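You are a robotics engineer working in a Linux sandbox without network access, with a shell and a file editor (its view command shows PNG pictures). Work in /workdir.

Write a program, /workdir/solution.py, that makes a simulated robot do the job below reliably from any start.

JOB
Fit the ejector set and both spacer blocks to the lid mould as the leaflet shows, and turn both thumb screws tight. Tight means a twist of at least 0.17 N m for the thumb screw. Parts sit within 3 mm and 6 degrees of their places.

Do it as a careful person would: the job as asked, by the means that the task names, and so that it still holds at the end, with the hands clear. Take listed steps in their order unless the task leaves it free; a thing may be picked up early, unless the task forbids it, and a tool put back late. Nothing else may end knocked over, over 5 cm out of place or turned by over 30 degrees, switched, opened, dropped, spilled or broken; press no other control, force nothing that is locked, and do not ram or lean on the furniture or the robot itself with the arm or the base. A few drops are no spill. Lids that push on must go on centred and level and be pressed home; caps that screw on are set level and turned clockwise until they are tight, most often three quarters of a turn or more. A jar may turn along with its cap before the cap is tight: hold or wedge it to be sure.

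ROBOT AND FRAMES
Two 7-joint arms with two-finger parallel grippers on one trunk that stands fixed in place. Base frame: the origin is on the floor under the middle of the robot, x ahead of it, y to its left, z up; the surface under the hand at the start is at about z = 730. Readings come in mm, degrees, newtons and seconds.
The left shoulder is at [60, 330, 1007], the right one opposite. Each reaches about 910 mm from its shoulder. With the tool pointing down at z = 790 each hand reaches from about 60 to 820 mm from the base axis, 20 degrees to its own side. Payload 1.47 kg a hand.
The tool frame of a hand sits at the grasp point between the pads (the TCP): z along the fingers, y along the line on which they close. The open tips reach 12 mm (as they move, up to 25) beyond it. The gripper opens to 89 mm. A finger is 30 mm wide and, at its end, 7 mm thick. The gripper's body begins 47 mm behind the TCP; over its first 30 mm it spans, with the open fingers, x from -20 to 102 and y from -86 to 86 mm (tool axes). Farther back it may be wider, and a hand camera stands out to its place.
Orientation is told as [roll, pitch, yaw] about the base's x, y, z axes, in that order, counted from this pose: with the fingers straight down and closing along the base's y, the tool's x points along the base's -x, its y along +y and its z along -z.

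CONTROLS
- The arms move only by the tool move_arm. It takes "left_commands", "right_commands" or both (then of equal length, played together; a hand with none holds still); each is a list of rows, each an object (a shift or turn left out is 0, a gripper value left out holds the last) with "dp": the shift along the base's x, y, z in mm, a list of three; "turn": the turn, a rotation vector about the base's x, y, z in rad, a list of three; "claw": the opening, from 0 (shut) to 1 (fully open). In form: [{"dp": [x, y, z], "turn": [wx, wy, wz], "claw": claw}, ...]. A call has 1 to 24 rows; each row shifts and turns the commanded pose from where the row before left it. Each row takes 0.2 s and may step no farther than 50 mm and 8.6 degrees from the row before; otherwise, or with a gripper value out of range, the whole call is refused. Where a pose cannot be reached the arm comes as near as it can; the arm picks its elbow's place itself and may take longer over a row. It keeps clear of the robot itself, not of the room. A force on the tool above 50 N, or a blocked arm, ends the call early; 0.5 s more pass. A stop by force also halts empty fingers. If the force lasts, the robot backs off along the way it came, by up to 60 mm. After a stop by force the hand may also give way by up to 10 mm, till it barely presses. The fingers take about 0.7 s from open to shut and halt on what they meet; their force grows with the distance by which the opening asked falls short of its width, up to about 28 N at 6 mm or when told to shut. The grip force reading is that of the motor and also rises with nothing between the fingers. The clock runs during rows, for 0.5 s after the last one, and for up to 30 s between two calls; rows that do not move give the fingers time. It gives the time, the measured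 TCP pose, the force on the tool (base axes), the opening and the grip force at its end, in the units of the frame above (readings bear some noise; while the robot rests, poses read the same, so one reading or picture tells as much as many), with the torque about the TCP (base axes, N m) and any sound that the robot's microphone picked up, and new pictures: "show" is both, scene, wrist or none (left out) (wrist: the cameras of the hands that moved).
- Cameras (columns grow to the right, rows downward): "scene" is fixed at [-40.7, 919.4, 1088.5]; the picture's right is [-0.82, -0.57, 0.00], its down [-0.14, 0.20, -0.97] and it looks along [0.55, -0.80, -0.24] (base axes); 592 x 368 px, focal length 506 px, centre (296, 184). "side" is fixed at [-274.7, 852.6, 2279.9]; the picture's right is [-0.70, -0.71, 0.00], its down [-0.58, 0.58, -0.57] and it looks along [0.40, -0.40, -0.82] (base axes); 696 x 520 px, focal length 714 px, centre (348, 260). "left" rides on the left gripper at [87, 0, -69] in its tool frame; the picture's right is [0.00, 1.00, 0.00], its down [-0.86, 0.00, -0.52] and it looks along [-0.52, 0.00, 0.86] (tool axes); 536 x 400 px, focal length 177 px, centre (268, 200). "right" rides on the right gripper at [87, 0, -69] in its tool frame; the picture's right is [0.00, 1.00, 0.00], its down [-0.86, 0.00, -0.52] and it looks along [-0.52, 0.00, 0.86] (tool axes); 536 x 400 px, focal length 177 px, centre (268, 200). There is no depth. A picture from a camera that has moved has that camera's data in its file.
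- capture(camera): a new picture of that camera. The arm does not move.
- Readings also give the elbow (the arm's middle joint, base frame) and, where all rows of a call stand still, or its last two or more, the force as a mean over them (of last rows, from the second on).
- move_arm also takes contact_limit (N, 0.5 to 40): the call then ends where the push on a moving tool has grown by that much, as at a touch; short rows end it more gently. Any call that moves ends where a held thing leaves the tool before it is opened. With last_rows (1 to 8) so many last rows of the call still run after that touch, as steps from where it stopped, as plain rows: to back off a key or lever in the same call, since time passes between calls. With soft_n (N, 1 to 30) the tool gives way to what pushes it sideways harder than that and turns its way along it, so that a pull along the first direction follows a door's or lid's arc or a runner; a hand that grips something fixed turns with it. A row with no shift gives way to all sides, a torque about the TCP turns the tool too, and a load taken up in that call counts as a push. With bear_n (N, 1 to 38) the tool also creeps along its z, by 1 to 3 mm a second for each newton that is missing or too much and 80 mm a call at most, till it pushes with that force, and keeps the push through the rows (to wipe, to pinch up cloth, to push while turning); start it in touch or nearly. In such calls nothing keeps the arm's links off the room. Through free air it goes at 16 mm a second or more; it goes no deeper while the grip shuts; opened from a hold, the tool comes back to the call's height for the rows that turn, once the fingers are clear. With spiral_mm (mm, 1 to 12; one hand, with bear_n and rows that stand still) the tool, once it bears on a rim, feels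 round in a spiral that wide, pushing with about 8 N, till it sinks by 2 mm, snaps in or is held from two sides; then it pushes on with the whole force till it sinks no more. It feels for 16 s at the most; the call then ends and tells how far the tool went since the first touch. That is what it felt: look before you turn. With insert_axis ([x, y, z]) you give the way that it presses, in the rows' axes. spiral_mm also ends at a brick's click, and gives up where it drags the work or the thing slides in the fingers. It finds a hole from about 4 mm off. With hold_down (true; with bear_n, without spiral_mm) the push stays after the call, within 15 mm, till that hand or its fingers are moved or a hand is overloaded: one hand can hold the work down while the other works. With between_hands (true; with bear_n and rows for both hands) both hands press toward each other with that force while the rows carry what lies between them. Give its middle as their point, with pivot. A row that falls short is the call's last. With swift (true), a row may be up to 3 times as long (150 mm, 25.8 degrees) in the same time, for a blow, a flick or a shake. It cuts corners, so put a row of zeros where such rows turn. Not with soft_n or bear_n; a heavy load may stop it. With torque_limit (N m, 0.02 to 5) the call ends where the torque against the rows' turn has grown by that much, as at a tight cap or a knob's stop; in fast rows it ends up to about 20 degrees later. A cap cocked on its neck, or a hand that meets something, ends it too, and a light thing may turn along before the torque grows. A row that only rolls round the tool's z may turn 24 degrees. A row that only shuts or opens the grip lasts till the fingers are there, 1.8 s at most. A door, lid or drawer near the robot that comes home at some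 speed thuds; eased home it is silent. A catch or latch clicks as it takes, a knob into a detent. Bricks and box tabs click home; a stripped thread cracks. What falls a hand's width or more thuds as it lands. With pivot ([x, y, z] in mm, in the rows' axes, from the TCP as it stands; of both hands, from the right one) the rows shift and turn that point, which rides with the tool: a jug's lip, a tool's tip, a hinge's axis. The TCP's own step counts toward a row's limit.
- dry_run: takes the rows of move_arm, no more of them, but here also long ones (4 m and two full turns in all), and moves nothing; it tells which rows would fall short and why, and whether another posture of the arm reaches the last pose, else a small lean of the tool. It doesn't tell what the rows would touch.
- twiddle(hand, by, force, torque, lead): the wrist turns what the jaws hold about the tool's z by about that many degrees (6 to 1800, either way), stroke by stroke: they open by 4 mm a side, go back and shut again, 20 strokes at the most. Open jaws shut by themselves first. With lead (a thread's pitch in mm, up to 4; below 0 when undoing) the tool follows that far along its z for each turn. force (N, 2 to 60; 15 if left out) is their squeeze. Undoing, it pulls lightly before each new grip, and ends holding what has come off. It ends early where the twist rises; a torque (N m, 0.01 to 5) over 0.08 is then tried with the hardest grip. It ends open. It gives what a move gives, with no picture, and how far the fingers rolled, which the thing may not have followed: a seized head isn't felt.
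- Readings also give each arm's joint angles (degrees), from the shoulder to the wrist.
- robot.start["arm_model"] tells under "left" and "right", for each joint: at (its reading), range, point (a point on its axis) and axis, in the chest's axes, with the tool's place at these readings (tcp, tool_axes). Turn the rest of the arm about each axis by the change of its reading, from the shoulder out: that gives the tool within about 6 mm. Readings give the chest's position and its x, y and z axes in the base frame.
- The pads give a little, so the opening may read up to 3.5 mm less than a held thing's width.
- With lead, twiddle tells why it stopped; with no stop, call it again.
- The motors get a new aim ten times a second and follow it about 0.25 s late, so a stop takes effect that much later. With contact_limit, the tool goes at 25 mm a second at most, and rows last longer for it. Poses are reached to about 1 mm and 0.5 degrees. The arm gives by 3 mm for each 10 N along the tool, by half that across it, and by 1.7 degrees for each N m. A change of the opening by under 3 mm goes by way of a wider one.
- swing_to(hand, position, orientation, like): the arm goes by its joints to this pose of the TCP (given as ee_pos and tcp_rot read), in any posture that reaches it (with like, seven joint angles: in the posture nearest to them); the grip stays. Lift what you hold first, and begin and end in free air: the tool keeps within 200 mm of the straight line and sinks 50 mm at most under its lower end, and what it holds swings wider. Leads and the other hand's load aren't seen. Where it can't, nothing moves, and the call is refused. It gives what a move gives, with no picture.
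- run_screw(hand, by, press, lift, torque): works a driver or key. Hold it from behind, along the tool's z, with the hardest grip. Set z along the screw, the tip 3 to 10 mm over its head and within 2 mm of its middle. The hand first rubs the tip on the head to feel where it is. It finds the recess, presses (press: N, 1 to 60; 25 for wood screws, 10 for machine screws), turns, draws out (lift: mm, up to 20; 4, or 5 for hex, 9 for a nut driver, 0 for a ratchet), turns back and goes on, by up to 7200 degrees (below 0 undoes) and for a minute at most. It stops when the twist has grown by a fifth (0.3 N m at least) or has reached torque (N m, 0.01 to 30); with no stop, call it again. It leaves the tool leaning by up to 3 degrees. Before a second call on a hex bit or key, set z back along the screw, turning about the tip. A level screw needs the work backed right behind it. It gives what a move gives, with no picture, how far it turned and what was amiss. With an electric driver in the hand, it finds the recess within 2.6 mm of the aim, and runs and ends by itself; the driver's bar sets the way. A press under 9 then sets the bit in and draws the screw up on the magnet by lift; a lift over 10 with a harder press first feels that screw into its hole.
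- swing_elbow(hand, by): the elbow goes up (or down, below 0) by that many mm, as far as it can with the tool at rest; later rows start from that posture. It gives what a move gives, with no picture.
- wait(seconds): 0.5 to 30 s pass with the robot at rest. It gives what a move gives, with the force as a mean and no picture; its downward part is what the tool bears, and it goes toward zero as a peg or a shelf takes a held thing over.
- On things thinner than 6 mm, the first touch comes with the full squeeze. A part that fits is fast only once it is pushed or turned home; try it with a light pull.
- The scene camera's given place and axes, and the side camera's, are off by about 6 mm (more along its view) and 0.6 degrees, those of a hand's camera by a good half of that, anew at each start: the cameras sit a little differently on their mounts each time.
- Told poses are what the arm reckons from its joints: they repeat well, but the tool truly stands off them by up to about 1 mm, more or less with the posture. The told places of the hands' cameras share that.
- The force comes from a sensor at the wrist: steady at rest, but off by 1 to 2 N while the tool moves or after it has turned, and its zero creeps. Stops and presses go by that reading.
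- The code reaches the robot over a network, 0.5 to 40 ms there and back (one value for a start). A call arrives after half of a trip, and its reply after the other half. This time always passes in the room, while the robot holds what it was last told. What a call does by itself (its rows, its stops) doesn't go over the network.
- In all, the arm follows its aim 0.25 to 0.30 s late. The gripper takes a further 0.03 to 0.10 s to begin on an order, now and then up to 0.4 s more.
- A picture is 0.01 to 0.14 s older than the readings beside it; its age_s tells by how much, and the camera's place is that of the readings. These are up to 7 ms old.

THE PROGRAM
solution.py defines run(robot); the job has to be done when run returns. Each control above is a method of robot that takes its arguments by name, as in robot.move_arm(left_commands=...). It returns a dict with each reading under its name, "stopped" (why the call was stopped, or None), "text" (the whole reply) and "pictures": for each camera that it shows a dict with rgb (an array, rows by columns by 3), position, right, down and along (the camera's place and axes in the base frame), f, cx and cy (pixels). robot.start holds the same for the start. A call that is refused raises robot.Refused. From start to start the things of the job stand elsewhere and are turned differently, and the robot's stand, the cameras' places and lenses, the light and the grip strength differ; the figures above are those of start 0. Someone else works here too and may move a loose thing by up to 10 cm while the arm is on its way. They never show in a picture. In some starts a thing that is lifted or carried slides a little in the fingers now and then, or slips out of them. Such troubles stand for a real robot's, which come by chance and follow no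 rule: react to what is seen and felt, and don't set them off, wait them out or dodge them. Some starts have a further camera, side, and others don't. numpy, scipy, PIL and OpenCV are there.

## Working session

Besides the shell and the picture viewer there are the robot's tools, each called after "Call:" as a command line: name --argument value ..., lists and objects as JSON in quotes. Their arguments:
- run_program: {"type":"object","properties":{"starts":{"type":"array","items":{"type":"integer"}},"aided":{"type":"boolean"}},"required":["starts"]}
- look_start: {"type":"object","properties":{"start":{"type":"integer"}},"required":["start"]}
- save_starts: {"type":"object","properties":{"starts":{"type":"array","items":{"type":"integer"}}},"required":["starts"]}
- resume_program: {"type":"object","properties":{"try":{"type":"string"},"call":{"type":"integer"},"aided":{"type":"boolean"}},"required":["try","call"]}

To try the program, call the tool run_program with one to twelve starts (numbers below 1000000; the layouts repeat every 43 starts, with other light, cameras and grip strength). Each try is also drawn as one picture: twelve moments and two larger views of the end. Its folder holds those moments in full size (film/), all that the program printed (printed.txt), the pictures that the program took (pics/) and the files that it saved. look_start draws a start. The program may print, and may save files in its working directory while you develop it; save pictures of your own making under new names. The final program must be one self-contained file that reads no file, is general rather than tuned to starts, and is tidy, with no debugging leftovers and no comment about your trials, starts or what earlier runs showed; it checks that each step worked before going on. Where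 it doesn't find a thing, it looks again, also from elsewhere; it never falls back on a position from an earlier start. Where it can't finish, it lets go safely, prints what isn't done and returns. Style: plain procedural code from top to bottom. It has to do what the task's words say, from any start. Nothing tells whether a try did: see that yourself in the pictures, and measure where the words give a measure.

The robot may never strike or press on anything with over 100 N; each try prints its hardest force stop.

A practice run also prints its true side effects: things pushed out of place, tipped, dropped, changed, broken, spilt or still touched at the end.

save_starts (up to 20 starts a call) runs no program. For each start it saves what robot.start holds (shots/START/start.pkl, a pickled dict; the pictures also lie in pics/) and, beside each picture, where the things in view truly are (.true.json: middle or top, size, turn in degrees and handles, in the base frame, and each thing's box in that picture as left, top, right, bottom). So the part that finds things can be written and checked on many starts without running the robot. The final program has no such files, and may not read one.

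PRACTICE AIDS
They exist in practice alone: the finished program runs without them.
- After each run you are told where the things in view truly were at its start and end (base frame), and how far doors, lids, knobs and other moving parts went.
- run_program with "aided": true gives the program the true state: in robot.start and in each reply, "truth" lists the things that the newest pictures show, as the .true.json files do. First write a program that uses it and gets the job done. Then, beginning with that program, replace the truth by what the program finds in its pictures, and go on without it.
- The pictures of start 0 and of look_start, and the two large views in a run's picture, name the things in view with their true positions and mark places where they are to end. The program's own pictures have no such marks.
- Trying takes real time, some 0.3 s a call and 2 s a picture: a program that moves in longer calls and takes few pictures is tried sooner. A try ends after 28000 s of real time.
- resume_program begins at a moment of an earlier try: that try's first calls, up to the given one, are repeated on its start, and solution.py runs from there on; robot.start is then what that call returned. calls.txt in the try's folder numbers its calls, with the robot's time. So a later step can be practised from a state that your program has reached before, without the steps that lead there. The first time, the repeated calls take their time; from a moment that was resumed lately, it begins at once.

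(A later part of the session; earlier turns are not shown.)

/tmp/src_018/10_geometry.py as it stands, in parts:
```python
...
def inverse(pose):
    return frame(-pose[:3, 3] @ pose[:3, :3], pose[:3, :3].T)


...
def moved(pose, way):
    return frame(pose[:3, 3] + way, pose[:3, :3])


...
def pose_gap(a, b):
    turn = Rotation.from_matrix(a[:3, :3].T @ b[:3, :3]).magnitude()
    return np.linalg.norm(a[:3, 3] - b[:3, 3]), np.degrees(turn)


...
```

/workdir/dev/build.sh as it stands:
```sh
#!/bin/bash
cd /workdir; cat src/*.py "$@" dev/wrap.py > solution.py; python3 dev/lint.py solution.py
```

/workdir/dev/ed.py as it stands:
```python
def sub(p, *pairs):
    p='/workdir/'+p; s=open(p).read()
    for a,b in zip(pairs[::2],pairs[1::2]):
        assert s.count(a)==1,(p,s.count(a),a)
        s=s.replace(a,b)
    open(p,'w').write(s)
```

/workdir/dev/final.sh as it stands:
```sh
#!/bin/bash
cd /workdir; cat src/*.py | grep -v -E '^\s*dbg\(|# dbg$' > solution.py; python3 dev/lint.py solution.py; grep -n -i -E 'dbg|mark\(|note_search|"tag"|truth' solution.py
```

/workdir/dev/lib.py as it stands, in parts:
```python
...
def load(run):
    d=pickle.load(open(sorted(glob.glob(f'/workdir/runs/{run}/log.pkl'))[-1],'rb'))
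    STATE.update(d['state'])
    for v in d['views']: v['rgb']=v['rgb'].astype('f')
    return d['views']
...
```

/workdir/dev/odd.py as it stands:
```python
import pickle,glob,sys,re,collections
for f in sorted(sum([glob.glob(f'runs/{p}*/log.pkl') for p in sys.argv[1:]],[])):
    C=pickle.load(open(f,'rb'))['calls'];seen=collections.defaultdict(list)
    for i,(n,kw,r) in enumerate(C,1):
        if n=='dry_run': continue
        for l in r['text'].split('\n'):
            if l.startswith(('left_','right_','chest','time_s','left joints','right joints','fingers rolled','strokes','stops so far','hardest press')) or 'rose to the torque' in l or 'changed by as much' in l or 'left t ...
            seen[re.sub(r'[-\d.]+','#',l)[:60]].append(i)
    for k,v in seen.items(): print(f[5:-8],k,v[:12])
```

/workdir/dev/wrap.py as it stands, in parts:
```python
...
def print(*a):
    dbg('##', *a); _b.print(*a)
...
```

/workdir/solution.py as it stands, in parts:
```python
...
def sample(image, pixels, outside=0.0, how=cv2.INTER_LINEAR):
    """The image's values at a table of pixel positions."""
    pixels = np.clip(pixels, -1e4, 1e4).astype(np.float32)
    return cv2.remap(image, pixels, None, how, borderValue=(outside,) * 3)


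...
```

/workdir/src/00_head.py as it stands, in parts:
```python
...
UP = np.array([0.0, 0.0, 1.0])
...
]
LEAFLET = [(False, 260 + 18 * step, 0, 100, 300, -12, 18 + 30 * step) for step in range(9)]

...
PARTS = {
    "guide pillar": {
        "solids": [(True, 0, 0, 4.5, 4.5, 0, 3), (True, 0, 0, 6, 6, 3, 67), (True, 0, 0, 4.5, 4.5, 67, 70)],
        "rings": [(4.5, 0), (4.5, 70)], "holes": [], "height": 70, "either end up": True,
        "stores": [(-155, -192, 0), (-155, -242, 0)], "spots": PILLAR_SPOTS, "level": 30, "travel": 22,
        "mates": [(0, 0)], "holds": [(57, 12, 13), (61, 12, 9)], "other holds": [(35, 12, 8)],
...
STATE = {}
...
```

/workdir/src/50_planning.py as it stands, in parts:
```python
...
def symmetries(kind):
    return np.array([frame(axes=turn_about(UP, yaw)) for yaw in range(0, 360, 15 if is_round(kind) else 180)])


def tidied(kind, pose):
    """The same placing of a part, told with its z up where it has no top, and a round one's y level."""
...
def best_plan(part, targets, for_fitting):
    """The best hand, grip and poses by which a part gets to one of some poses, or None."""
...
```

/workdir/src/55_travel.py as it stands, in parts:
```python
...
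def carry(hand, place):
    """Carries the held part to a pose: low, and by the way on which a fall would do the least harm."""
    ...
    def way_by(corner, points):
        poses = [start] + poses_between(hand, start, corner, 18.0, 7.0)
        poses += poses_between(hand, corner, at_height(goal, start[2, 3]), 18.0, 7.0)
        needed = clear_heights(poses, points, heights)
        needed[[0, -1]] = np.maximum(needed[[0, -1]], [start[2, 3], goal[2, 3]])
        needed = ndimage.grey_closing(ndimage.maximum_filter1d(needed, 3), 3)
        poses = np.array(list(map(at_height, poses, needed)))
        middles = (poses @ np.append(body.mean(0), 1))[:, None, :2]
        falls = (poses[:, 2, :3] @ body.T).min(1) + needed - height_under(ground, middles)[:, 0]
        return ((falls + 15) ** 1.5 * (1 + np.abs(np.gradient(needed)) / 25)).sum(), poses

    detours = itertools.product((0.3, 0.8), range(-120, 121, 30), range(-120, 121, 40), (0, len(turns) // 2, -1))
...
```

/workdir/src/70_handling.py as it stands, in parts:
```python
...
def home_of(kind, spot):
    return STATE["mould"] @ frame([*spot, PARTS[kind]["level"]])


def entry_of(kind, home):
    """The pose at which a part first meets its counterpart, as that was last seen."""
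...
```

Call:
run_program --starts '[76,78,83,46,48,49,51,64]' --aided true

```text
start 76: the program ran to its end; ended at 1168 s after 559 calls; force stops 0; side effects: none; picture: runs/020_start76/film.png
truly, at the start (base frame, mm): pin plate middle [598.0, 325.0, 756.0], turned -90.0 degrees; back plate middle [598.0, -215.0, 756.0], turned -90.0 degrees; guide pillar middle [393.0, -137.0, 777.0], turned -90.0 degrees; spring sleeve middle [442.0, 248.0, 752.0], turned -126.0 degrees; spacer block middle [343.0, 300.0, 766.0], turned 78.0 degrees; guide pillar middle [393.0, -187.0, 777.0], turned -90.0 degrees; spring sleeve middle [366.0, 153.0, 752.0], turned 84.0 degrees; spacer block middle [546.0, -85.0, 766.0], turned 179.0 degrees; ejector pin middle [393.0, 394.0, 778.0], turned -90.0 degrees; ejector pin middle [393.0, 348.0, 778.0], turned -90.0 degrees; ejector pin middle [393.0, 302.0, 778.0], turned -90.0 degrees; ejector pin middle [393.0, 256.0, 778.0], turned -90.0 degrees; thumb screw middle [393.0, -239.0, 768.0], turned -90.0 degrees; thumb screw middle [393.0, -293.0, 768.0], turned -90.0 degrees; lid mould middle [548.0, 55.0, 774.0], turned -90.0 degrees; mould kit board middle [508.0, 55.0, 748.0], turned -90.0 degrees
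truly, at the end (base frame, mm): pin plate middle [643.0, 176.0, 775.0], turned -89.0 degrees; back plate middle [598.0, -215.0, 756.0], turned -90.0 degrees; guide pillar middle [548.0, 133.0, 807.0], turned -90.0 degrees; spring sleeve middle [548.0, 133.0, 804.0], turned -129.0 degrees; spacer block middle [343.0, 300.0, 766.0], turned 78.0 degrees; guide pillar middle [548.0, -23.0, 807.0], turned -102.0 degrees; spring sleeve middle [548.0, -23.0, 804.0], turned 81.0 degrees; spacer block middle [546.0, -85.0, 766.0], turned 179.0 degrees; ejector pin middle [393.0, 394.0, 778.0], turned -90.0 degrees; ejector pin middle [393.0, 348.0, 778.0], turned -90.0 degrees; ejector pin middle [393.0, 302.0, 778.0], turned -90.0 degrees; ejector pin middle [393.0, 256.0, 778.0], turned -90.0 degrees; thumb screw middle [393.0, -239.0, 768.0], turned -90.0 degrees; thumb screw middle [393.0, -293.0, 768.0], turned -90.0 degrees; reject base with a missing corner middle [220.0, 760.0, 861.0], turned 98.0 degrees
the guide pillar left the fingers; trying again
the spring sleeve left the fingers; trying again
the pin plate left the fingers; trying again
Stopping: one pin plate is nowhere to be seen. Not fitted: pin plate, ejector pin, ejector pin, ejector pin, ejector pin, back plate, thumb screw, thumb screw, spacer block, spacer block.

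start 78: the program ran to its end; ended at 1440 s after 668 calls; force stops 0; side effects: none; picture: runs/020_start78/film.png
truly, at the start (base frame, mm): pin plate middle [598.0, 325.0, 756.0], turned -90.0 degrees; back plate middle [598.0, -215.0, 756.0], turned -90.0 degrees; guide pillar middle [393.0, -137.0, 777.0], turned -90.0 degrees; spring sleeve middle [386.0, 161.0, 752.0], turned 134.0 degrees; spacer block middle [491.0, 469.0, 766.0], turned 79.0 degrees; guide pillar middle [393.0, -187.0, 777.0], turned -90.0 degrees; spring sleeve middle [423.0, -17.0, 752.0], turned -128.0 degrees; spacer block middle [488.0, -215.0, 766.0], turned -88.0 degrees; ejector pin middle [393.0, 394.0, 778.0], turned -90.0 degrees; ejector pin middle [393.0, 348.0, 778.0], turned -90.0 degrees; ejector pin middle [393.0, 302.0, 778.0], turned -90.0 degrees; ejector pin middle [393.0, 256.0, 778.0], turned -90.0 degrees; thumb screw middle [393.0, -239.0, 768.0], turned -90.0 degrees; thumb screw middle [393.0, -293.0, 768.0], turned -90.0 degrees; lid mould middle [548.0, 55.0, 774.0], turned -90.0 degrees; mould kit board middle [508.0, 55.0, 748.0], turned -90.0 degrees
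truly, at the end (base frame, mm): pin plate middle [548.0, 56.0, 819.0], turned -91.0 degrees; back plate middle [548.0, 56.0, 829.0], turned -91.0 degrees; guide pillar middle [549.0, 133.0, 807.0], turned -85.0 degrees; spring sleeve middle [548.0, 133.0, 804.0], turned 158.0 degrees; spacer block middle [486.0, 55.0, 818.0], turned 90.0 degrees; guide pillar middle [548.0, -23.0, 807.0], turned -90.0 degrees; spring sleeve middle [547.0, -23.0, 804.0], turned -146.0 degrees; spacer block middle [610.0, 56.0, 818.0], turned -90.0 degrees; ejector pin middle [522.0, 104.0, 788.0], turned -94.0 degrees; ejector pin middle [522.0, 8.0, 788.0], turned -76.0 degrees; ejector pin middle [575.0, 103.0, 788.0], turned -90.0 degrees; ejector pin middle [573.0, 7.0, 788.0], turned -92.0 degrees; thumb screw middle [549.0, 94.0, 838.0], turned 61.0 degrees; thumb screw middle [548.0, 18.0, 838.0], turned -49.0 degrees; reject base with a missing corner middle [220.0, 760.0, 861.0], turned 98.0 degrees; ribbed case lid middle [70.0, 790.0, 864.0], turned -7.0 degrees
the spring sleeve left the fingers; trying again
the spring sleeve left the fingers; trying again
the ejector pin left the fingers; trying again
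the back plate left the fingers; trying again
the thumb screw left the fingers; trying again

start 83: the program ran to its end; ended at 1597 s after 692 calls; force stops 0; side effects: none; picture: runs/020_start83/film.png
truly, at the start (base frame, mm): pin plate middle [598.0, 375.0, 756.0], turned -90.0 degrees; back plate middle [598.0, -165.0, 756.0], turned -90.0 degrees; guide pillar middle [393.0, -87.0, 777.0], turned -90.0 degrees; spring sleeve middle [344.0, -34.0, 752.0], turned -123.0 degrees; spacer block middle [498.0, 437.0, 766.0], turned 104.0 degrees; guide pillar middle [393.0, -137.0, 777.0], turned -90.0 degrees; spring sleeve middle [320.0, -221.0, 740.0], turned -178.0 degrees; spacer block middle [511.0, -214.0, 766.0], turned -89.0 degrees; ejector pin middle [393.0, 444.0, 778.0], turned -90.0 degrees; ejector pin middle [393.0, 398.0, 778.0], turned -90.0 degrees; ejector pin middle [393.0, 352.0, 778.0], turned -90.0 degrees; ejector pin middle [393.0, 306.0, 778.0], turned -90.0 degrees; thumb screw middle [393.0, -189.0, 768.0], turned -90.0 degrees; thumb screw middle [393.0, -243.0, 768.0], turned -90.0 degrees; lid mould middle [548.0, 105.0, 774.0], turned -90.0 degrees; mould kit board middle [508.0, 105.0, 748.0], turned -90.0 degrees
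truly, at the end (base frame, mm): pin plate middle [547.0, 106.0, 819.0], turned -90.0 degrees; back plate middle [547.0, 106.0, 829.0], turned -90.0 degrees; guide pillar middle [547.0, 183.0, 807.0], turned -88.0 degrees; spring sleeve middle [548.0, 183.0, 804.0], turned -127.0 degrees; spacer block middle [486.0, 105.0, 818.0], turned 90.0 degrees; guide pillar middle [548.0, 27.0, 807.0], turned -91.0 degrees; spring sleeve middle [547.0, 27.0, 804.0], turned 155.0 degrees; spacer block middle [610.0, 105.0, 818.0], turned -90.0 degrees; ejector pin middle [521.0, 154.0, 788.0], turned -14.0 degrees; ejector pin middle [521.0, 58.0, 788.0], turned -88.0 degrees; ejector pin middle [573.0, 154.0, 788.0], turned -85.0 degrees; ejector pin middle [573.0, 58.0, 788.0], turned -45.0 degrees; thumb screw middle [547.0, 144.0, 838.0], turned 63.0 degrees; thumb screw middle [547.0, 68.0, 838.0], turned 58.0 degrees; reject base with a missing corner middle [220.0, 810.0, 861.0], turned 98.0 degrees
the spring sleeve left the fingers; trying again
the spring sleeve left the fingers; trying again
the ejector pin left the fingers; trying again
the ejector pin left the fingers; trying again
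the back plate left the fingers; trying again

start 46: the program ran to its end; ended at 2455 s after 1097 calls; force stops 0; side effects: mould screw on the floor; picture: runs/020_start46/film.png
truly, at the start (base frame, mm): pin plate middle [648.0, 275.0, 756.0], turned -90.0 degrees; back plate middle [648.0, -265.0, 756.0], turned -90.0 degrees; guide pillar middle [443.0, -187.0, 777.0], turned -90.0 degrees; spring sleeve middle [582.0, 273.0, 752.0], turned -77.0 degrees; spacer block middle [499.0, 293.0, 766.0], turned 101.0 degrees; guide pillar middle [443.0, -237.0, 777.0], turned -90.0 degrees; spring sleeve middle [495.0, -359.0, 752.0], turned 26.0 degrees; spacer block middle [543.0, -323.0, 766.0], turned 88.0 degrees; ejector pin middle [443.0, 344.0, 778.0], turned -90.0 degrees; ejector pin middle [443.0, 298.0, 778.0], turned -90.0 degrees; ejector pin middle [443.0, 252.0, 778.0], turned -90.0 degrees; ejector pin middle [443.0, 206.0, 778.0], turned -90.0 degrees; thumb screw middle [443.0, -289.0, 768.0], turned -90.0 degrees; thumb screw middle [443.0, -343.0, 768.0], turned -90.0 degrees; lid mould middle [598.0, 5.0, 774.0], turned -90.0 degrees; mould kit board middle [558.0, 5.0, 748.0], turned -90.0 degrees
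truly, at the end (base frame, mm): pin plate middle [598.0, 5.0, 819.0], turned -90.0 degrees; back plate middle [598.0, 5.0, 829.0], turned -90.0 degrees; guide pillar middle [598.0, 83.0, 807.0], turned -92.0 degrees; spring sleeve middle [598.0, 83.0, 804.0], turned -79.0 degrees; spacer block middle [499.0, 293.0, 766.0], turned 101.0 degrees; guide pillar middle [598.0, -73.0, 807.0], turned -120.0 degrees; spring sleeve middle [598.0, -73.0, 804.0], turned 24.0 degrees; spacer block middle [543.0, -323.0, 766.0], turned 88.0 degrees; ejector pin middle [572.0, 53.0, 788.0], turned -99.0 degrees; ejector pin middle [573.0, -43.0, 788.0], turned -10.0 degrees; ejector pin middle [624.0, 53.0, 788.0], turned -88.0 degrees; ejector pin middle [625.0, -43.0, 788.0], turned -93.0 degrees; thumb screw middle [-141.0, -716.0, 13.0], turned 45.0 degrees; thumb screw middle [598.0, 43.0, 838.0], turned 31.0 degrees
the guide pillar left the fingers; trying again
the pin plate left the fingers; trying again
the ejector pin left the fingers; trying again
the back plate left the fingers; trying again
the thumb screw left the fingers; trying again
the thumb screw left the fingers; trying again
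Stopping: one thumb screw is nowhere to be seen. Not fitted: thumb screw, spacer block, spacer block.

start 48: the program ran to its end; ended at 2807 s after 1290 calls; force stops 0; side effects: none; picture: runs/020_start48/film.png
truly, at the start (base frame, mm): pin plate middle [548.0, 375.0, 756.0], turned -90.0 degrees; back plate middle [548.0, -165.0, 756.0], turned -90.0 degrees; guide pillar middle [343.0, -87.0, 777.0], turned -90.0 degrees; spring sleeve middle [313.0, 9.0, 752.0], turned 31.0 degrees; spacer block middle [392.0, 510.0, 766.0], turned -167.0 degrees; guide pillar middle [343.0, -137.0, 777.0], turned -90.0 degrees; spring sleeve middle [313.0, 71.0, 752.0], turned 15.0 degrees; spacer block middle [306.0, -214.0, 766.0], turned 90.0 degrees; ejector pin middle [343.0, 444.0, 778.0], turned -90.0 degrees; ejector pin middle [343.0, 398.0, 778.0], turned -90.0 degrees; ejector pin middle [343.0, 352.0, 778.0], turned -90.0 degrees; ejector pin middle [343.0, 306.0, 778.0], turned -90.0 degrees; thumb screw middle [343.0, -189.0, 768.0], turned -90.0 degrees; thumb screw middle [343.0, -243.0, 768.0], turned -90.0 degrees; lid mould middle [498.0, 105.0, 774.0], turned -90.0 degrees; mould kit board middle [458.0, 105.0, 748.0], turned -90.0 degrees
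truly, at the end (base frame, mm): pin plate middle [498.0, 105.0, 819.0], turned -90.0 degrees; back plate middle [594.0, -100.0, 775.0], turned -90.0 degrees; guide pillar middle [498.0, 183.0, 807.0], turned -144.0 degrees; spring sleeve middle [498.0, 27.0, 804.0], turned 24.0 degrees; spacer block middle [392.0, 510.0, 766.0], turned -167.0 degrees; guide pillar middle [498.0, 27.0, 807.0], turned -57.0 degrees; spring sleeve middle [498.0, 183.0, 804.0], turned 33.0 degrees; spacer block middle [306.0, -214.0, 766.0], turned 90.0 degrees; ejector pin middle [473.0, 154.0, 788.0], turned -109.0 degrees; ejector pin middle [472.0, 57.0, 788.0], turned -115.0 degrees; ejector pin middle [524.0, 152.0, 788.0], turned -89.0 degrees; ejector pin middle [523.0, 56.0, 788.0], turned 95.0 degrees; thumb screw middle [343.0, -189.0, 768.0], turned -90.0 degrees; thumb screw middle [343.0, -243.0, 768.0], turned -90.0 degrees
the left arm did not get there: injected; trying again
the guide pillar left the fingers; trying again
the spring sleeve left the fingers; trying again
the spring sleeve left the fingers; trying again
the pin plate left the fingers; trying again
the ejector pin left the fingers; trying again
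the ejector pin left the fingers; trying again
the back plate left the fingers; trying again
the back plate cannot be taken as it lay; trying again
the back plate cannot be taken as it lay; trying again
the back plate cannot be taken as it lay; trying again
the back plate cannot be taken as it lay; trying again
Stopping: one back plate is nowhere to be seen. Not fitted: back plate, thumb screw, thumb screw, spacer block, spacer block.

start 49: the program ran to its end; ended at 2218 s after 997 calls; force stops 0; side effects: none; picture: runs/020_start49/film.png
truly, at the start (base frame, mm): pin plate middle [598.0, 375.0, 756.0], turned -90.0 degrees; back plate middle [598.0, -165.0, 756.0], turned -90.0 degrees; guide pillar middle [393.0, -87.0, 777.0], turned -90.0 degrees; spring sleeve middle [406.0, -16.0, 752.0], turned 149.0 degrees; spacer block middle [452.0, 485.0, 766.0], turned -95.0 degrees; guide pillar middle [393.0, -137.0, 777.0], turned -90.0 degrees; spring sleeve middle [436.0, 295.0, 752.0], turned 171.0 degrees; spacer block middle [433.0, -325.0, 766.0], turned 20.0 degrees; ejector pin middle [393.0, 444.0, 778.0], turned -90.0 degrees; ejector pin middle [393.0, 398.0, 778.0], turned -90.0 degrees; ejector pin middle [393.0, 352.0, 778.0], turned -90.0 degrees; ejector pin middle [393.0, 306.0, 778.0], turned -90.0 degrees; thumb screw middle [393.0, -189.0, 768.0], turned -90.0 degrees; thumb screw middle [393.0, -243.0, 768.0], turned -90.0 degrees; lid mould middle [548.0, 105.0, 774.0], turned -90.0 degrees; mould kit board middle [508.0, 105.0, 748.0], turned -90.0 degrees
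truly, at the end (base frame, mm): pin plate middle [547.0, 104.0, 819.0], turned -90.0 degrees; back plate middle [547.0, 104.0, 829.0], turned -90.0 degrees; guide pillar middle [548.0, 183.0, 807.0], turned -76.0 degrees; spring sleeve middle [547.0, 27.0, 804.0], turned 143.0 degrees; spacer block middle [610.0, 105.0, 818.0], turned -90.0 degrees; guide pillar middle [548.0, 27.0, 807.0], turned -82.0 degrees; spring sleeve middle [548.0, 183.0, 804.0], turned 173.0 degrees; spacer block middle [486.0, 105.0, 818.0], turned 90.0 degrees; ejector pin middle [521.0, 152.0, 788.0], turned -95.0 degrees; ejector pin middle [521.0, 56.0, 788.0], turned -87.0 degrees; ejector pin middle [573.0, 153.0, 788.0], turned -91.0 degrees; ejector pin middle [573.0, 56.0, 788.0], turned 165.0 degrees; thumb screw middle [547.0, 142.0, 838.0], turned -122.0 degrees; thumb screw middle [547.0, 66.0, 838.0], turned 91.0 degrees
the guide pillar left the fingers; trying again
the guide pillar left the fingers; trying again
the spring sleeve left the fingers; trying again
the pin plate left the fingers; trying again
the ejector pin left the fingers; trying again
the ejector pin left the fingers; trying again
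the ejector pin is not seen in its place; trying again
the thumb screw left the fingers; trying again
the thumb screw left the fingers; trying again
the left arm did not get there: stopped in row 12 (left hand): the force on the tool changed by as much as was asked; the commanded pose now lies on the row's line, as far along as the tool got; trying again

start 51: the program ran to its end; ended at 2397 s after 1087 calls; force stops 0; side effects: none; picture: runs/020_start51/film.png
truly, at the start (base frame, mm): pin plate middle [548.0, 275.0, 756.0], turned -90.0 degrees; back plate middle [548.0, -265.0, 756.0], turned -90.0 degrees; guide pillar middle [343.0, -187.0, 777.0], turned -90.0 degrees; spring sleeve middle [411.0, 252.0, 752.0], turned -127.0 degrees; spacer block middle [480.0, 270.0, 766.0], turned -86.0 degrees; guide pillar middle [343.0, -237.0, 777.0], turned -90.0 degrees; spring sleeve middle [296.0, -37.0, 752.0], turned -172.0 degrees; spacer block middle [471.0, -236.0, 766.0], turned -89.0 degrees; ejector pin middle [343.0, 344.0, 778.0], turned -90.0 degrees; ejector pin middle [343.0, 298.0, 778.0], turned -90.0 degrees; ejector pin middle [343.0, 252.0, 778.0], turned -90.0 degrees; ejector pin middle [343.0, 206.0, 778.0], turned -90.0 degrees; thumb screw middle [343.0, -289.0, 768.0], turned -90.0 degrees; thumb screw middle [343.0, -343.0, 768.0], turned -90.0 degrees; lid mould middle [498.0, 5.0, 774.0], turned -90.0 degrees; mould kit board middle [458.0, 5.0, 748.0], turned -90.0 degrees
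truly, at the end (base frame, mm): pin plate middle [497.0, 4.0, 819.0], turned -89.0 degrees; back plate middle [497.0, 4.0, 829.0], turned -90.0 degrees; guide pillar middle [497.0, 83.0, 807.0], turned -23.0 degrees; spring sleeve middle [497.0, 83.0, 804.0], turned -136.0 degrees; spacer block middle [436.0, 5.0, 818.0], turned -90.0 degrees; guide pillar middle [498.0, -73.0, 807.0], turned -15.0 degrees; spring sleeve middle [499.0, -74.0, 804.0], turned -176.0 degrees; spacer block middle [560.0, 6.0, 818.0], turned -90.0 degrees; ejector pin middle [471.0, 53.0, 788.0], turned -26.0 degrees; ejector pin middle [472.0, -43.0, 788.0], turned -90.0 degrees; ejector pin middle [523.0, 53.0, 788.0], turned -84.0 degrees; ejector pin middle [524.0, -43.0, 788.0], turned -70.0 degrees; thumb screw middle [497.0, 42.0, 838.0], turned 58.0 degrees; thumb screw middle [497.0, -34.0, 838.0], turned 73.0 degrees
the right arm did not get there: injected; trying again
the guide pillar left the fingers; trying again
the spring sleeve is not where it was; trying again
the spring sleeve left the fingers; trying again
the pin plate left the fingers; trying again
the ejector pin left the fingers; trying again
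the ejector pin left the fingers; trying again
the back plate left the fingers; trying again
the thumb screw left the fingers; trying again
the thumb screw left the fingers; trying again
the spacer block left the fingers; trying again
the spacer block cannot be taken as it lay; trying again
the spacer block cannot be taken as it lay; trying again
the spacer block cannot be taken as it lay; trying again
the left arm did not get there: stopped in row 4 (left hand): the force on the tool changed by as much as was asked; the commanded pose now lies on the row's line, as far along as the tool got; trying again
the left arm did not get there: stopped in row 2 (left hand): the force on the tool changed by as much as was asked; the commanded pose now lies on the row's line, as far along as the tool got

start 64: the program ran to its end; ended at 2252 s after 1041 calls; force stops 0; side effects: none; picture: runs/020_start64/film.png
truly, at the start (base frame, mm): pin plate middle [548.0, 275.0, 756.0], turned -90.0 degrees; back plate middle [548.0, -265.0, 756.0], turned -90.0 degrees; guide pillar middle [343.0, -187.0, 777.0], turned -90.0 degrees; spring sleeve middle [386.0, -2.0, 752.0], turned -79.0 degrees; spacer block middle [308.0, 256.0, 766.0], turned -93.0 degrees; guide pillar middle [343.0, -237.0, 777.0], turned -90.0 degrees; spring sleeve middle [372.0, -63.0, 752.0], turned 16.0 degrees; spacer block middle [438.0, -265.0, 766.0], turned -88.0 degrees; ejector pin middle [343.0, 344.0, 778.0], turned -90.0 degrees; ejector pin middle [343.0, 298.0, 778.0], turned -90.0 degrees; ejector pin middle [343.0, 252.0, 778.0], turned -90.0 degrees; ejector pin middle [343.0, 206.0, 778.0], turned -90.0 degrees; thumb screw middle [343.0, -289.0, 768.0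], turned -90.0 degrees; thumb screw middle [343.0, -343.0, 768.0], turned -90.0 degrees; lid mould middle [498.0, 5.0, 774.0], turned -90.0 degrees; mould kit board middle [458.0, 5.0, 748.0], turned -90.0 degrees
truly, at the end (base frame, mm): pin plate middle [498.0, 4.0, 819.0], turned -90.0 degrees; back plate middle [498.0, 4.0, 829.0], turned -90.0 degrees; guide pillar middle [498.0, 83.0, 807.0], turned -75.0 degrees; spring sleeve middle [499.0, 83.0, 804.0], turned -83.0 degrees; spacer block middle [436.0, 5.0, 818.0], turned -90.0 degrees; guide pillar middle [498.0, -73.0, 807.0], turned -87.0 degrees; spring sleeve middle [498.0, -73.0, 804.0], turned 9.0 degrees; spacer block middle [560.0, 6.0, 818.0], turned -90.0 degrees; ejector pin middle [472.0, 53.0, 788.0], turned -16.0 degrees; ejector pin middle [471.0, -43.0, 788.0], turned -76.0 degrees; ejector pin middle [524.0, 53.0, 788.0], turned -92.0 degrees; ejector pin middle [524.0, -43.0, 788.0], turned -91.0 degrees; thumb screw middle [498.0, 42.0, 838.0], turned 12.0 degrees; thumb screw middle [498.0, -34.0, 838.0], turned 81.0 degrees; reject base with a missing corner middle [170.0, 710.0, 861.0], turned 98.0 degrees
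the spring sleeve left the fingers; trying again
the pin plate left the fingers; trying again
the ejector pin left the fingers; trying again
the back plate left the fingers; trying again
the back plate left the fingers; trying again
the thumb screw left the fingers; trying again
the thumb screw left the fingers; trying again
the thumb screw left the fingers; trying again
the spacer block left the fingers; trying again
```

```bash
cd /workdir; dev/build.sh; python3 dev/odd.py 020; cat dev/views.py | head -20; grep -n -B7 -A3 "INJECT pin plate" runs/020_start76/log.txt | cut -c1-150; grep "^search" runs/020_start76/log.txt | tail -n +13 | head -12;  grep -n -B3 -A3 "INJECT back plate" runs/020_start48/log.txt | cut -c1-150; grep -E "^(search.*back|pushplan|plan back)" runs/020_start48/log.txt | head -24 | cut -c1-140
```

```text
020_start46 right hand out of reach, approached as far as the arm can: r [187, 818]
020_start46 left hand out of reach, approached as far as the arm can: ro [422]
020_start46 heard: thud, thud [538]
020_start48 left hand out of reach, approached as far as the arm can: ro [165, 594]
020_start48 right hand out of reach, approached as far as the arm can: r [230, 471]
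020_start49 right hand out of reach, approached as far as the arm can: r [223, 765, 864]
020_start49 left hand out of reach, approached as far as the arm can: ro [576, 795]
020_start51 left hand out of reach, approached as far as the arm can: ro [167]
020_start51 right hand out of reach, approached as far as the arm can: r [227, 470, 596, 787]
020_start64 left hand out of reach, approached as far as the arm can: ro [424]
020_start64 right hand out of reach, approached as far as the arm can: r [824, 926]
020_start78 right hand out of reach, approached as far as the arm can: r [576]
020_start83 right hand out of reach, approached as far as the arm can: r [261]
020_start83 left hand out of reach, approached as far as the arm can: ro [352, 491]
exec(open('/workdir/dev/lib.py').read())
ims=[]
for a in sys.argv[1:]:
    if '_' in a: V=load(a);continue
    for i,v in enumerate(V):
        if (a==str(i)) if a.isdigit() else a in (v['tag'] or ''): ims.append(label(255*(v['rgb']/255)**.7,f"{i} {v['tag']}"))
mont(ims,min(3 if len(ims) in (5,6,9) else 4,len(ims)),1 if len(ims)<7 else .9)
394-271 495s fit_once/take_hold/go l [597.7, 325.4, 785.4] [-0.2, 0.1, 90.4] F [0.4, -0.3, -0.1] M [0.04, 0.02, 0.01] w 68.0 0.0
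395-272 496s fit_once/take_hold/go l [596.2, 325.2, 768.2] [-0.1, -0.4, 89.9] F [-0.1, 0.1, -0.1] M [-0.02, -0.01, 0.0] w 68.0 0.1
396-273 497s fit_once/take_hold/shift l [598.0, 326.6, 768.5] [0.3, -0.3, 90.0] F [0.0, 0.4, 0.0] M [-0.04, -0.02, 0.01] w 68.0 0.0
397-274 499s fit_once/take_hold/set_opening l [597.8, 325.7, 768.7] [0.4, -0.3, 90.0] F [-0.1, -0.1, 0.2] M [-0.24, -0.01, -0.06] w 43.9 28.4
398-entry [[-0.26, 0.44], [-0.17, 0.26]]
399-275 dry_run every row is in reach
400-276 501s carry/follow/go l [597.0, 326.1, 794.4] [0.4, -0.2, 90.0] F [-0.1, 0.2, -3.3] M [-0.02, -0.01, -0.01] w 43.9 28.3
401:## INJECT pin plate 12
402-277 514s carry/follow/go l [585.9, 116.1, 890.6] [-0.3, -0.4, 90.0] F [0.0, 0.1, 0.1] M [-0.07, 0.02, 0.0] w 0.0 23.0
403-## the pin plate left the fingers; trying again
404-278 514s free_hands/rise/go l [586.5, 116.2, 895.8] [-0.3, -0.4, 90.0] F [0.2, 0.1, 0.1] M [-0.02, 0.03, 0.01] w 0.0 22.7
search 12 pin plate 250000 0.21/208/0.9 0.21/314/0.8 0.19/231/0.9 [-98.0, 154.0, 104.0]
search 13 pin plate 250000 0.33/434/0.5 0.26/388/0.5 0.26/438/0.5 [-227.0, 410.0, 18.0]
search 14 pin plate 30000 0.22/427/0.4 0.22/448/0.4 0.19/440/0.4 [-230.0, 396.0, 23.0]
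search 15 pin plate 30000 0.20/403/0.4 0.20/397/0.4 0.20/407/0.4 [-243.0, -101.0, 20.0]
search 16 pin plate 30000 0.28/449/0.4 0.27/465/0.4 0.27/443/0.4 [-234.0, -185.0, 34.0]
search 17 pin plate 250000 0.41/432/0.6 0.27/466/0.6 0.23/414/0.6 [-206.0, 430.0, 39.0]
search 18 pin plate 30000 0.25/451/0.4 0.25/433/0.4 0.24/443/0.4 [-228.0, 434.0, 23.0]
search 19 pin plate 30000 0.25/455/0.4 0.25/467/0.4 0.24/479/0.4 [-229.0, 440.0, 25.0]
search 20 pin plate 30000 0.25/439/0.4 0.24/434/0.4 0.24/427/0.4 [-238.0, -166.0, 25.0]
search 21 pin plate 250000 0.33/1/0.6 0.22/89/0.2 0.22/296/0.8 [95.0, 121.0, 33.0]
search 22 pin plate 30000 0.19/12/0.9 0.18/25/0.9 0.18/23/1.0 [102.0, 122.0, 44.0]
search 23 pin plate 30000 0.21/94/-0.2 0.21/79/0.2 0.20/86/0.4 [102.0, 26.0, 37.0]
886-entry [[-0.04, -0.39], [0.02, 0.5]]
887-622 dry_run every row is in reach
888-623 1268s carry/follow/go r [548.0, -164.6, 796.7] [-0.4, 0.1, -90.0] F [-0.1, 0.1, -3.7] M [-0.02, -0.01, 0.0] w 43.9 27.9
889:## INJECT back plate 15
890-624 1283s carry/follow/go r [515.2, 76.3, 888.0] [0.3, 0.0, -90.1] F [0.2, -0.2, 0.1] M [0.0, 0.06, 0.01] w 0.0 20.3
891-## the back plate left the fingers; trying again
892-625 1284s free_hands/rise/go r [515.4, 76.6, 895.3] [0.3, 0.1, -90.1] F [0.2, -0.5, 0.0] M [0.09, 0.03, 0.01] w 0.0 20.4
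plan back plate 5.69 ('right', 44, 68, 6, [0.0, 0.0, 19.4], [(270, [0.0, -0.0, 0.0]), (270, [0.0, -0.0, 0.0])])
search 22 back plate 250000 0.53/0/0.6 0.28/36/0.6 0.24/244/0.8 [94.0, -82.0, 34.0]
search 23 back plate 30000 0.57/0/0.6 0.32/25/1.0 0.25/31/1.0 [94.0, -81.0, 34.0]
plan back plate 34.0 None
plan back plate 34.0 None
pushplan back plate 1.67 left [-0.0, -120.0, 0.0] [105.25, 32.63, 52.2] [0.0, 0.0, -1.0]
search 24 back plate 250000 0.28/10/0.9 0.21/22/0.9 0.20/15/0.5 [104.0, -111.0, 40.0]
search 25 back plate 30000 0.43/1/0.6 0.27/23/1.0 0.26/19/1.0 [96.0, -111.0, 33.0]
search 26 back plate 250000 0.27/390/0.5 0.26/314/0.5 0.25/336/0.5 [-212.0, -351.0, 37.0]
search 27 back plate 30000 0.14/411/0.4 0.14/384/0.4 0.14/401/0.6 [-227.0, -366.0, 22.0]
search 28 back plate 30000 0.15/336/0.3 0.13/342/0.3 0.13/329/0.3 [-238.0, -151.0, 34.0]
search 29 back plate 30000 0.15/341/0.4 0.14/338/0.4 0.14/335/0.4 [-227.0, -220.0, 24.0]
search 30 back plate 250000 0.33/660/0.6 0.29/11/0.6 0.26/547/0.6 [-220.0, 468.0, 18.0]
search 31 back plate 30000 0.15/648/0.5 0.11/639/0.6 0.10/675/1.0 [-227.0, 450.0, 22.0]
search 32 back plate 30000 0.26/10/0.9 0.25/5/0.6 0.24/16/1.0 [102.0, -116.0, 40.0]
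search 33 back plate 30000 0.14/541/0.4 0.14/537/0.5 0.13/545/0.6 [-235.0, 317.0, 36.0]
plan back plate 34.0 None
plan back plate 34.0 None
pushplan back plate 1.21 left [-5.18, -19.32, 0.0] [115.41, -24.78, 59.38] [0.0, 0.0, -1.0]
search 34 back plate 250000 0.28/10/0.9 0.25/30/0.9 0.21/32/0.8 [105.0, -112.0, 40.0]
search 35 back plate 30000 0.44/1/0.6 0.25/20/1.0 0.24/11/0.9 [96.0, -111.0, 32.0]
plan back plate 34.0 None
plan back plate 34.0 None
pushplan back plate 1.03 left [-5.18, -19.32, 0.0] [118.0, -18.83, 55.48] [0.0, 0.0, -1.0]
```

```bash
cd /workdir && python3 - <<'E'
import pickle,numpy as np
for run,i,h in (('020_start76',276,'left'),('020_start48',623,'right')):
    D=pickle.load(open(f'runs/{run}/log.pkl','rb'));C=D['calls'];M=D['state']['mould'][:3,3]
    n,kw,r=C[i]
    print(np.round(np.array(C[i-1][2][h+'_ee_pos'])-M+np.cumsum([x['dp'] for x in kw[h+'_commands']],0)).astype(int).tolist())
E
python3 dev/tsearch.py 0 020_start76:22 020_start48:25
```

```text
[[56, 255, 53], [61, 240, 59], [64, 232, 77], [67, 224, 96], [72, 209, 96], [78, 194, 96], [84, 179, 109], [89, 164, 109], [95, 149, 109], [85, 134, 109], [76, 119, 109], [66, 104, 109], [62, 97, 119], [57, 90, 129], [52, 82, 139], [47, 75, 149], [38, 60, 149], [38, 60, 149], [38, 60, 149], [38, 60, 149]]
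[[56, -254, 56], [61, -239, 59], [64, -232, 79], [67, -224, 98], [69, -217, 114], [72, -209, 129], [78, -194, 129], [83, -179, 129], [89, -164, 129], [95, -149, 129], [85, -134, 132], [76, -119, 132], [66, -104, 132], [56, -89, 132], [47, -74, 150], [37, -59, 150], [28, -44, 150], [18, -30, 146], [18, -30, 146], [18, -30, 146], [18, -30, 146], [18, -30, 146], [18, -30, 146]]
020_start76 22 pin plate  0s
020_start48 25 back plate  0s
```

View /workdir/dev/a.png

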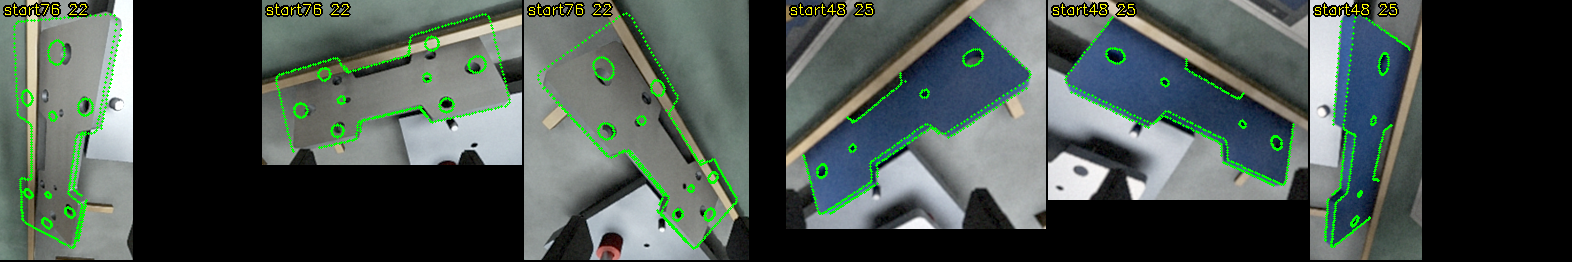

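```bash
cd /workdir && for r in 49 51; do grep -n -B4 -A4 "^## the left arm did not get there: stopped" runs/020_start$r/log.txt | cut -c1-175; echo; done; grep -n -A2 "INJECT thumb" runs/020_start46/log.txt | cut -c1-170; grep -n "^538 " runs/020_start46/log.txt | cut -c1-200; grep -E "^search.*thumb" runs/020_start46/log.txt | head -6;  grep -n -B12 "ejector pin is not seen" runs/020_start49/log.txt | cut -c1-150
```

```text
1289-913 dry_run every row is in reach
1290-914 2044s carry/follow/go l [451.8, 485.1, 812.2] [-0.2, 0.2, -94.8] F [-0.1, 0.1, -5.5] M [-0.02, -0.01, 0.01] w 21.8 25.6
1291-## INJECT spacer block 10
1292-915 2053s carry/follow/go l [596.1, 363.1, 824.3] [-0.2, 0.1, -93.2] F [0.3, 0.0, 0.1] M [-0.01, 0.06, 0.0] w 27.8 0.1 stopped in row 12 (left hand): the force on the too
1293:## the left arm did not get there: stopped in row 12 (left hand): the force on the tool changed by as much as was asked; the commanded pose now lies on the row's line, as
1294-916 2054s lay_down/check_hold/look l [596.2, 363.3, 824.2] [-0.2, 0.2, -93.2] F [0.2, -0.1, 0.1] M [-0.01, 0.05, 0.0] w 27.8 0.0
1295-   view 179 held spacer block ([587.0, 371.0, 775.0], -93.0, 0)
1296-hold 0.17 0.17 0.0 [0.33] [-1.22, -24.38, 24.31] 16.03
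1297-917 dry_run every row is in reach

1470-1031 dry_run every row is in reach
1471-1032 2295s carry/follow/go l [479.9, 270.3, 812.3] [0.3, 0.0, 94.5] F [0.3, -0.6, -5.7] M [0.09, 0.05, -0.01] w 22.1 19.9
1472-## INJECT spacer block 3
1473-1033 2298s carry/follow/go l [431.8, 250.8, 814.5] [-0.3, 0.1, 92.1] F [0.2, -1.8, 2.4] M [-0.02, -0.03, -0.02] w 27.5 0.0 stopped in row 4 (left hand): the force on the 
1474:## the left arm did not get there: stopped in row 4 (left hand): the force on the tool changed by as much as was asked; the commanded pose now lies on the row's line, as 
1475-1034 2299s lay_down/check_hold/look l [431.6, 251.8, 813.5] [-0.2, 0.1, 92.3] F [0.4, -0.8, 2.5] M [-0.01, -0.06, 0.0] w 27.9 0.7
1476-   view 200 held spacer block ([435.0, 252.0, 766.0], -88.0, 0)
1477-hold 0.14 0.22 9.5 [0.38] [1.05, -22.18, -8.02] 3.62
1478-1035 dry_run every row is in reach
1479-1036 2303s carry/follow/go l [429.3, 260.3, 813.0] [-0.1, 0.1, 95.4] F [0.4, 0.2, 0.0] M [-0.03, 0.05, 0.01] w 27.5 0.0 stopped in row 2 (left hand): the force on the too
1480:## the left arm did not get there: stopped in row 2 (left hand): the force on the tool changed by as much as was asked; the commanded pose now lies on the row's line, as 
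1481-1037 2304s free_hands/let_go/set_opening l [430.3, 259.9, 813.5] [-0.1, 0.1, 95.4] F [0.3, 0.3, -0.2] M [-0.05, 0.05, 0.0] w 30.9 0.1
1482-1038 2305s free_hands/rise/go l [430.2, 259.8, 895.9] [-0.2, 0.1, 95.4] F [0.2, 0.0, -0.9] M [0.0, 0.03, 0.0] w 30.9 0.0
1483-1039 2307s travel/follow/go l [426.1, 279.6, 895.6] [-0.1, 0.2, 99.4] F [0.1, 0.4, -0.6] M [-0.05, 0.01, 0.0] w 88.4 0.0
1484-1040 2308s travel/follow/go l [426.3, 279.6, 892.0] [-0.1, -0.3, 98.9] F [0.0, 0.1, -0.5] M [-0.01, 0.0, 0.0] w 88.4 0.0

765:## INJECT thumb screw 8
766-538 1037s carry/follow/go r [398.5, -91.3, 802.9] [0.3, 0.1, 179.9] F [0.2, 0.1, -0.1] M [-0.01, -0.01, 0.0] w 0.0 19.5 heard: thud, thud
767-## the thumb screw left the fingers; trying again
--
952:## INJECT thumb screw 15
953-667 1342s carry/follow/go r [398.6, -90.5, 802.7] [0.0, -0.1, 179.6] F [-0.1, 0.1, -0.1] M [-0.03, -0.02, -0.01] w 0.0 19.5
954-## the thumb screw left the fingers; trying again
766:538 1037s carry/follow/go r [398.5, -91.3, 802.9] [0.3, 0.1, 179.9] F [0.2, 0.1, -0.1] M [-0.01, -0.01, 0.0] w 0.0 19.5 heard: thud, thud
search 16 thumb screw 250000 0.21/400/0.4 0.20/415/0.4 0.19/389/-0.4 [-220.0, 47.0, 9.0]
search 17 thumb screw 250000 0.21/389/0.0 0.21/389/-0.0 0.21/403/0.0 [92.0, -48.0, 12.0]
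search 18 thumb screw 250000 0.18/474/0.5 0.14/383/0.4 0.14/97/0.6 [100.0, 51.0, 24.0]
search 19 thumb screw 250000 0.20/366/-0.4 0.20/399/0.4 0.20/413/0.4 [-81.0, 9.0, 50.0]
search 20 thumb screw 250000 0.21/510/0.2 0.21/642/0.2 0.20/384/-0.0 [111.0, 87.0, 34.0]
search 21 thumb screw 250000 0.15/390/0.4 0.14/100/0.6 0.13/358/0.3 [-223.0, 36.0, 9.0]
873-614 1286s fit_once/let_go/set_opening l [574.7, 152.6, 853.2] [0.2, -0.1, -180.0] F [0.0, 0.0, -0.0] M [-0.02, 0.01, 0.0] w 19.2 0.1
874-615 1287s travel/follow/go l [574.4, 152.7, 886.0] [0.2, -0.2, -180.0] F [0.0, 0.0, 0.0] M [0.0, -0.01, -0.01] w 19.2 0.0
875-616 1289s travel/follow/go l [575.0, 152.7, 887.6] [0.1, -0.1, 165.0] F [0.0, 0.2, 0.0] M [-0.03, 0.0, -0.01] w 0.0 19.1
876-617 1289s travel/follow/go l [574.3, 152.9, 877.7] [0.1, -0.1, 165.0] F [0.0, 0.0, -0.1] M [0.01, 0.0, -0.01] w 0.0 19.7
877-618 1290s fit_once/press_home/go l [574.3, 153.0, 873.6] [0.2, 0.4, 165.5] F [0.0, 0.0, 0.1] M [0.0, 0.0, -0.01] w 0.0 19.1
878-619 1293s fit_once/press_home/go l [574.9, 152.5, 848.5] [-0.3, 0.0, 165.0] F [-1.4, 0.8, 6.3] M [0.02, 0.1, -0.01] w 0.0 19.4
879-press ejector pin 0.51
880-620 1294s check_place/rise/go l [574.1, 153.0, 888.9] [-0.4, -0.1, 165.1] F [-0.3, 0.3, -0.3] M [-0.05, -0.04, 0.01] w 0.0 19.2
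881-621 1295s fit_once/check_place/set_opening l [574.2, 153.0, 889.2] [-0.4, 0.0, 165.0] F [-0.0, 0.1, -0.1] M [-0.04, -0.01, 0.0] w 79.5 0.1
882-622 1296s fit_once/check_place/look l [574.2, 153.0, 889.2] [-0.4, -0.1, 165.0] F [-0.0, 0.1, -0.1] M [-0.03, 0.0, 0.0] w 79.5 0.1
883-   view 140 after ejector pin ([574.0, 152.0, 788.0], -89.0, 0)
884-seated [0.1599999964237213]
885:## the ejector pin is not seen in its place; trying again
```

```bash
cd /workdir && cat > /tmp/e5.py <<'E'
exec(open('/workdir/dev/ed.py').read())
sub('src/55_travel.py','''        return ((falls + 15) ** 1.5 * (1 + np.abs(np.gradient(needed)) / 25)).sum(), poses
''','''        across = (middles[:, 0] - STATE["mould"][:2, 3]) @ STATE["mould"][:2, 0]
        astray = np.abs(across - np.clip(across, *SAFE_STRIP))
        return ((falls + 15) ** 1.5 * (1 + np.abs(np.gradient(needed)) / 25) * (1 + astray / 12)).sum(), poses
''')
sub('src/00_head.py','''LEAFLET = ''','''# The range of x in which a falling part is neither near the table's edge nor over the trench behind the mould.
SAFE_STRIP = (-145, 50)
LEAFLET = ''')
E
python3 /tmp/e5.py; cat > dev/tcarry.py <<'E'
exec(open('/workdir/dev/lib.py').read())
def dbg(*a): pass
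def within_reach(*a): return True
for run in sys.argv[1:]:
    D=pickle.load(open(f'/workdir/runs/{run}/log.pkl','rb'));STATE.update(D['state']);STATE['refused']=[];STATE['blocked']=[]
    S=D['searches'][7];STATE['parts']=S['parts']+[{'kind':S['kind'],'pose':tidied(S['kind'],S['results'][0][1]),'spot':None}]
    M=STATE['mould'][:3,3]
    for kind,sh in PARTS.items():
        for spot in sh['spots']:
            home=home_of(kind,spot);part=min([p for p in STATE['parts'] if p['kind']==kind and p['spot'] is None],key=lambda o:pose_gap(o['pose'],home)[0])
            plan=best_plan(part,home@symmetries(kind),True);h=plan['hand']
            tool_pose=lambda hand:plan['start']@plan['grip']
            part['in hand']=inverse(plan['grip']);part['width']=plan['width'];STATE['held'][h]=part
            def follow(hand,poses,goal,step,**o):
                P=np.array([(p@part['in hand'])[:3,3]-M for p in poses]);print(kind[:9],h[0],P[np.linspace(0,len(P)-1,6).astype(int)].round().astype(int).tolist(),P[:,0].min().round(),P[:,0].max().round())
            carry(h,moved(entry_of(kind,plan['target']),16*UP));part['pose']=plan['target'];part['spot']=spot
E
python3 dev/tcarry.py 020_start46
```

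```text
guide pil l [[-155, -192, 40], [-115, -162, 37], [-62, -121, 70], [-35, -59, 70], [-18, 9, 70], [0, 78, 70]] -155.0 0.0
guide pil r [[-155, -242, 40], [-125, -228, 40], [-79, -207, 15], [-42, -176, 15], [-21, -127, 70], [0, -78, 70]] -155.0 -0.0
spring sl l [[-16, 268, 15], [-21, 233, 15], [-29, 179, 23], [-34, 144, 71], [-41, 91, 115], [0, 78, 118]] -41.0 0.0
spring sl r [[-103, -364, 15], [-105, -294, 15], [-107, -223, 15], [-110, -153, 15], [-63, -111, 80], [0, -78, 118]] -111.0 -0.0
pin plate l [[50, 270, 35], [30, 222, 78], [10, 174, 126], [7, 122, 126], [4, 70, 126], [0, 0, 126]] 0.0 50.0
ejector p r [[-155, 201, 40], [-138, 153, 15], [-117, 90, 15], [-86, 32, 70], [-30, -8, 100], [26, -48, 100]] -155.0 26.0
ejector p l [[-155, 247, 40], [-126, 202, 40], [-98, 157, 15], [-69, 112, 70], [-41, 67, 100], [26, 48, 100]] -155.0 26.0
ejector p l [[-155, 293, 40], [-134, 225, 40], [-113, 156, 15], [-91, 88, 27], [-64, 26, 70], [-26, -48, 100]] -155.0 -26.0
ejector p l [[-155, 339, 40], [-139, 291, 40], [-118, 227, 15], [-97, 164, 15], [-66, 104, 70], [-26, 48, 100]] -155.0 -26.0
back plat r [[50, -270, 35], [30, -222, 78], [10, -174, 126], [7, -122, 126], [4, -70, 126], [0, 0, 126]] 0.0 50.0
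thumb scr r [[-155, -294, 40], [-124, -241, 40], [-95, -176, 15], [-66, -110, 89], [-36, -44, 110], [0, 38, 110]] -155.0 0.0
thumb scr r [[-155, -348, 40], [-126, -284, 40], [-97, -220, 15], [-68, -156, 49], [-35, -96, 110], [0, -38, 110]] -155.0 -0.0
spacer bl l [[-100, 288, 23], [-104, 221, 23], [-109, 155, 23], [-68, 91, 118], [-10, 51, 145], [62, 0, 123]] -111.0 62.0
spacer bl r [[-55, -328, 23], [-81, -266, 23], [-107, -203, 23], [-140, -125, 48], [-115, -68, 48], [-62, 0, 91]] -147.0 -55.0
```

```bash
cd /workdir && dev/final.sh; awk 'length>120' solution.py; grep -n -E "open\(|import |print\(|#" solution.py | grep -v "# -----" | cut -c1-150; md5sum solution.py; cp solution.py /tmp/final_v1.py; python3 -c "
import random;r=random.sample(range(1000,999999),12);print(r,[x%43 for x in r])"
```

```text
8:import contextlib
9:import functools
10:import itertools
12:import cv2
13:import numpy as np
14:from scipy import ndimage
15:from scipy.optimize import least_squares
16:from scipy.spatial.transform import Rotation
45:# Solids are (round or not, x, y, half size in x, half size in y, lowest z, highest z).
47:    (False, 100, 0, 345, 590, -50, -BOARD_THICKNESS),                       # table
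48:    (False, -40, 0, 170, 440, -BOARD_THICKNESS, 0),                         # board
49:    (False, 125, 0, 5, 440, 0, 24),                                         # its rail
50:    (False, 0, 0, 75, 115, 0, MOULD_TOP),                                   # mould
51:    (False, -155, 270, 13, 89, 0, 22),                                      # rack of the pins
52:    (False, -155, -270, 13, 98, 0, 22),                                     # rack of pillars and screws
53:    *[(False, 50, y, 35, 5, 0, 9) for y in (-333, -207, 207, 333)],         # battens under the plates
56:# The range of x in which a falling part is neither near the table's edge nor over the trench behind the mould.
65:# In the leaflet's order.
66:# stores: where the kit keeps such parts.  spots, level: where they belong.
67:# travel: the way down from first meeting their counterpart.  mates: their points that must line up.
68:# holds: for fitting, best first, as (height on the part, width there, reach of the finger tips past it).
69:# other holds: further ones, for getting them out of a tight spot.
70:# drops: heights over their place from which they may slide home by themselves.
71:# rests: turns about their y in which they come to lie.  asides: turns about y and x for laying them down.
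128:# For each round of a search: how many guesses are kept, how far they are varied, how much the edges are blurred.
934:            # Unlike the edge of a table or of a shadow, a lying rod does not go on beyond its ends.
1838:                print(trouble)
1865:            print(f"{trouble}; trying again")
1898:            print(f"{trouble}; trying again")
1915:        print(f"Stopping: {reason}. Not fitted: {', '.join(kind for kind, _ in steps)}.")
5b19c5001a787c9c21b490ec8ad546bf  solution.py
[378502, 643082, 631804, 681592, 746976, 19330, 465483, 450734, 933199, 59722, 322978, 189540] [16, 17, 5, 42, 23, 23, 8, 8, 13, 38, 5, 39]
```

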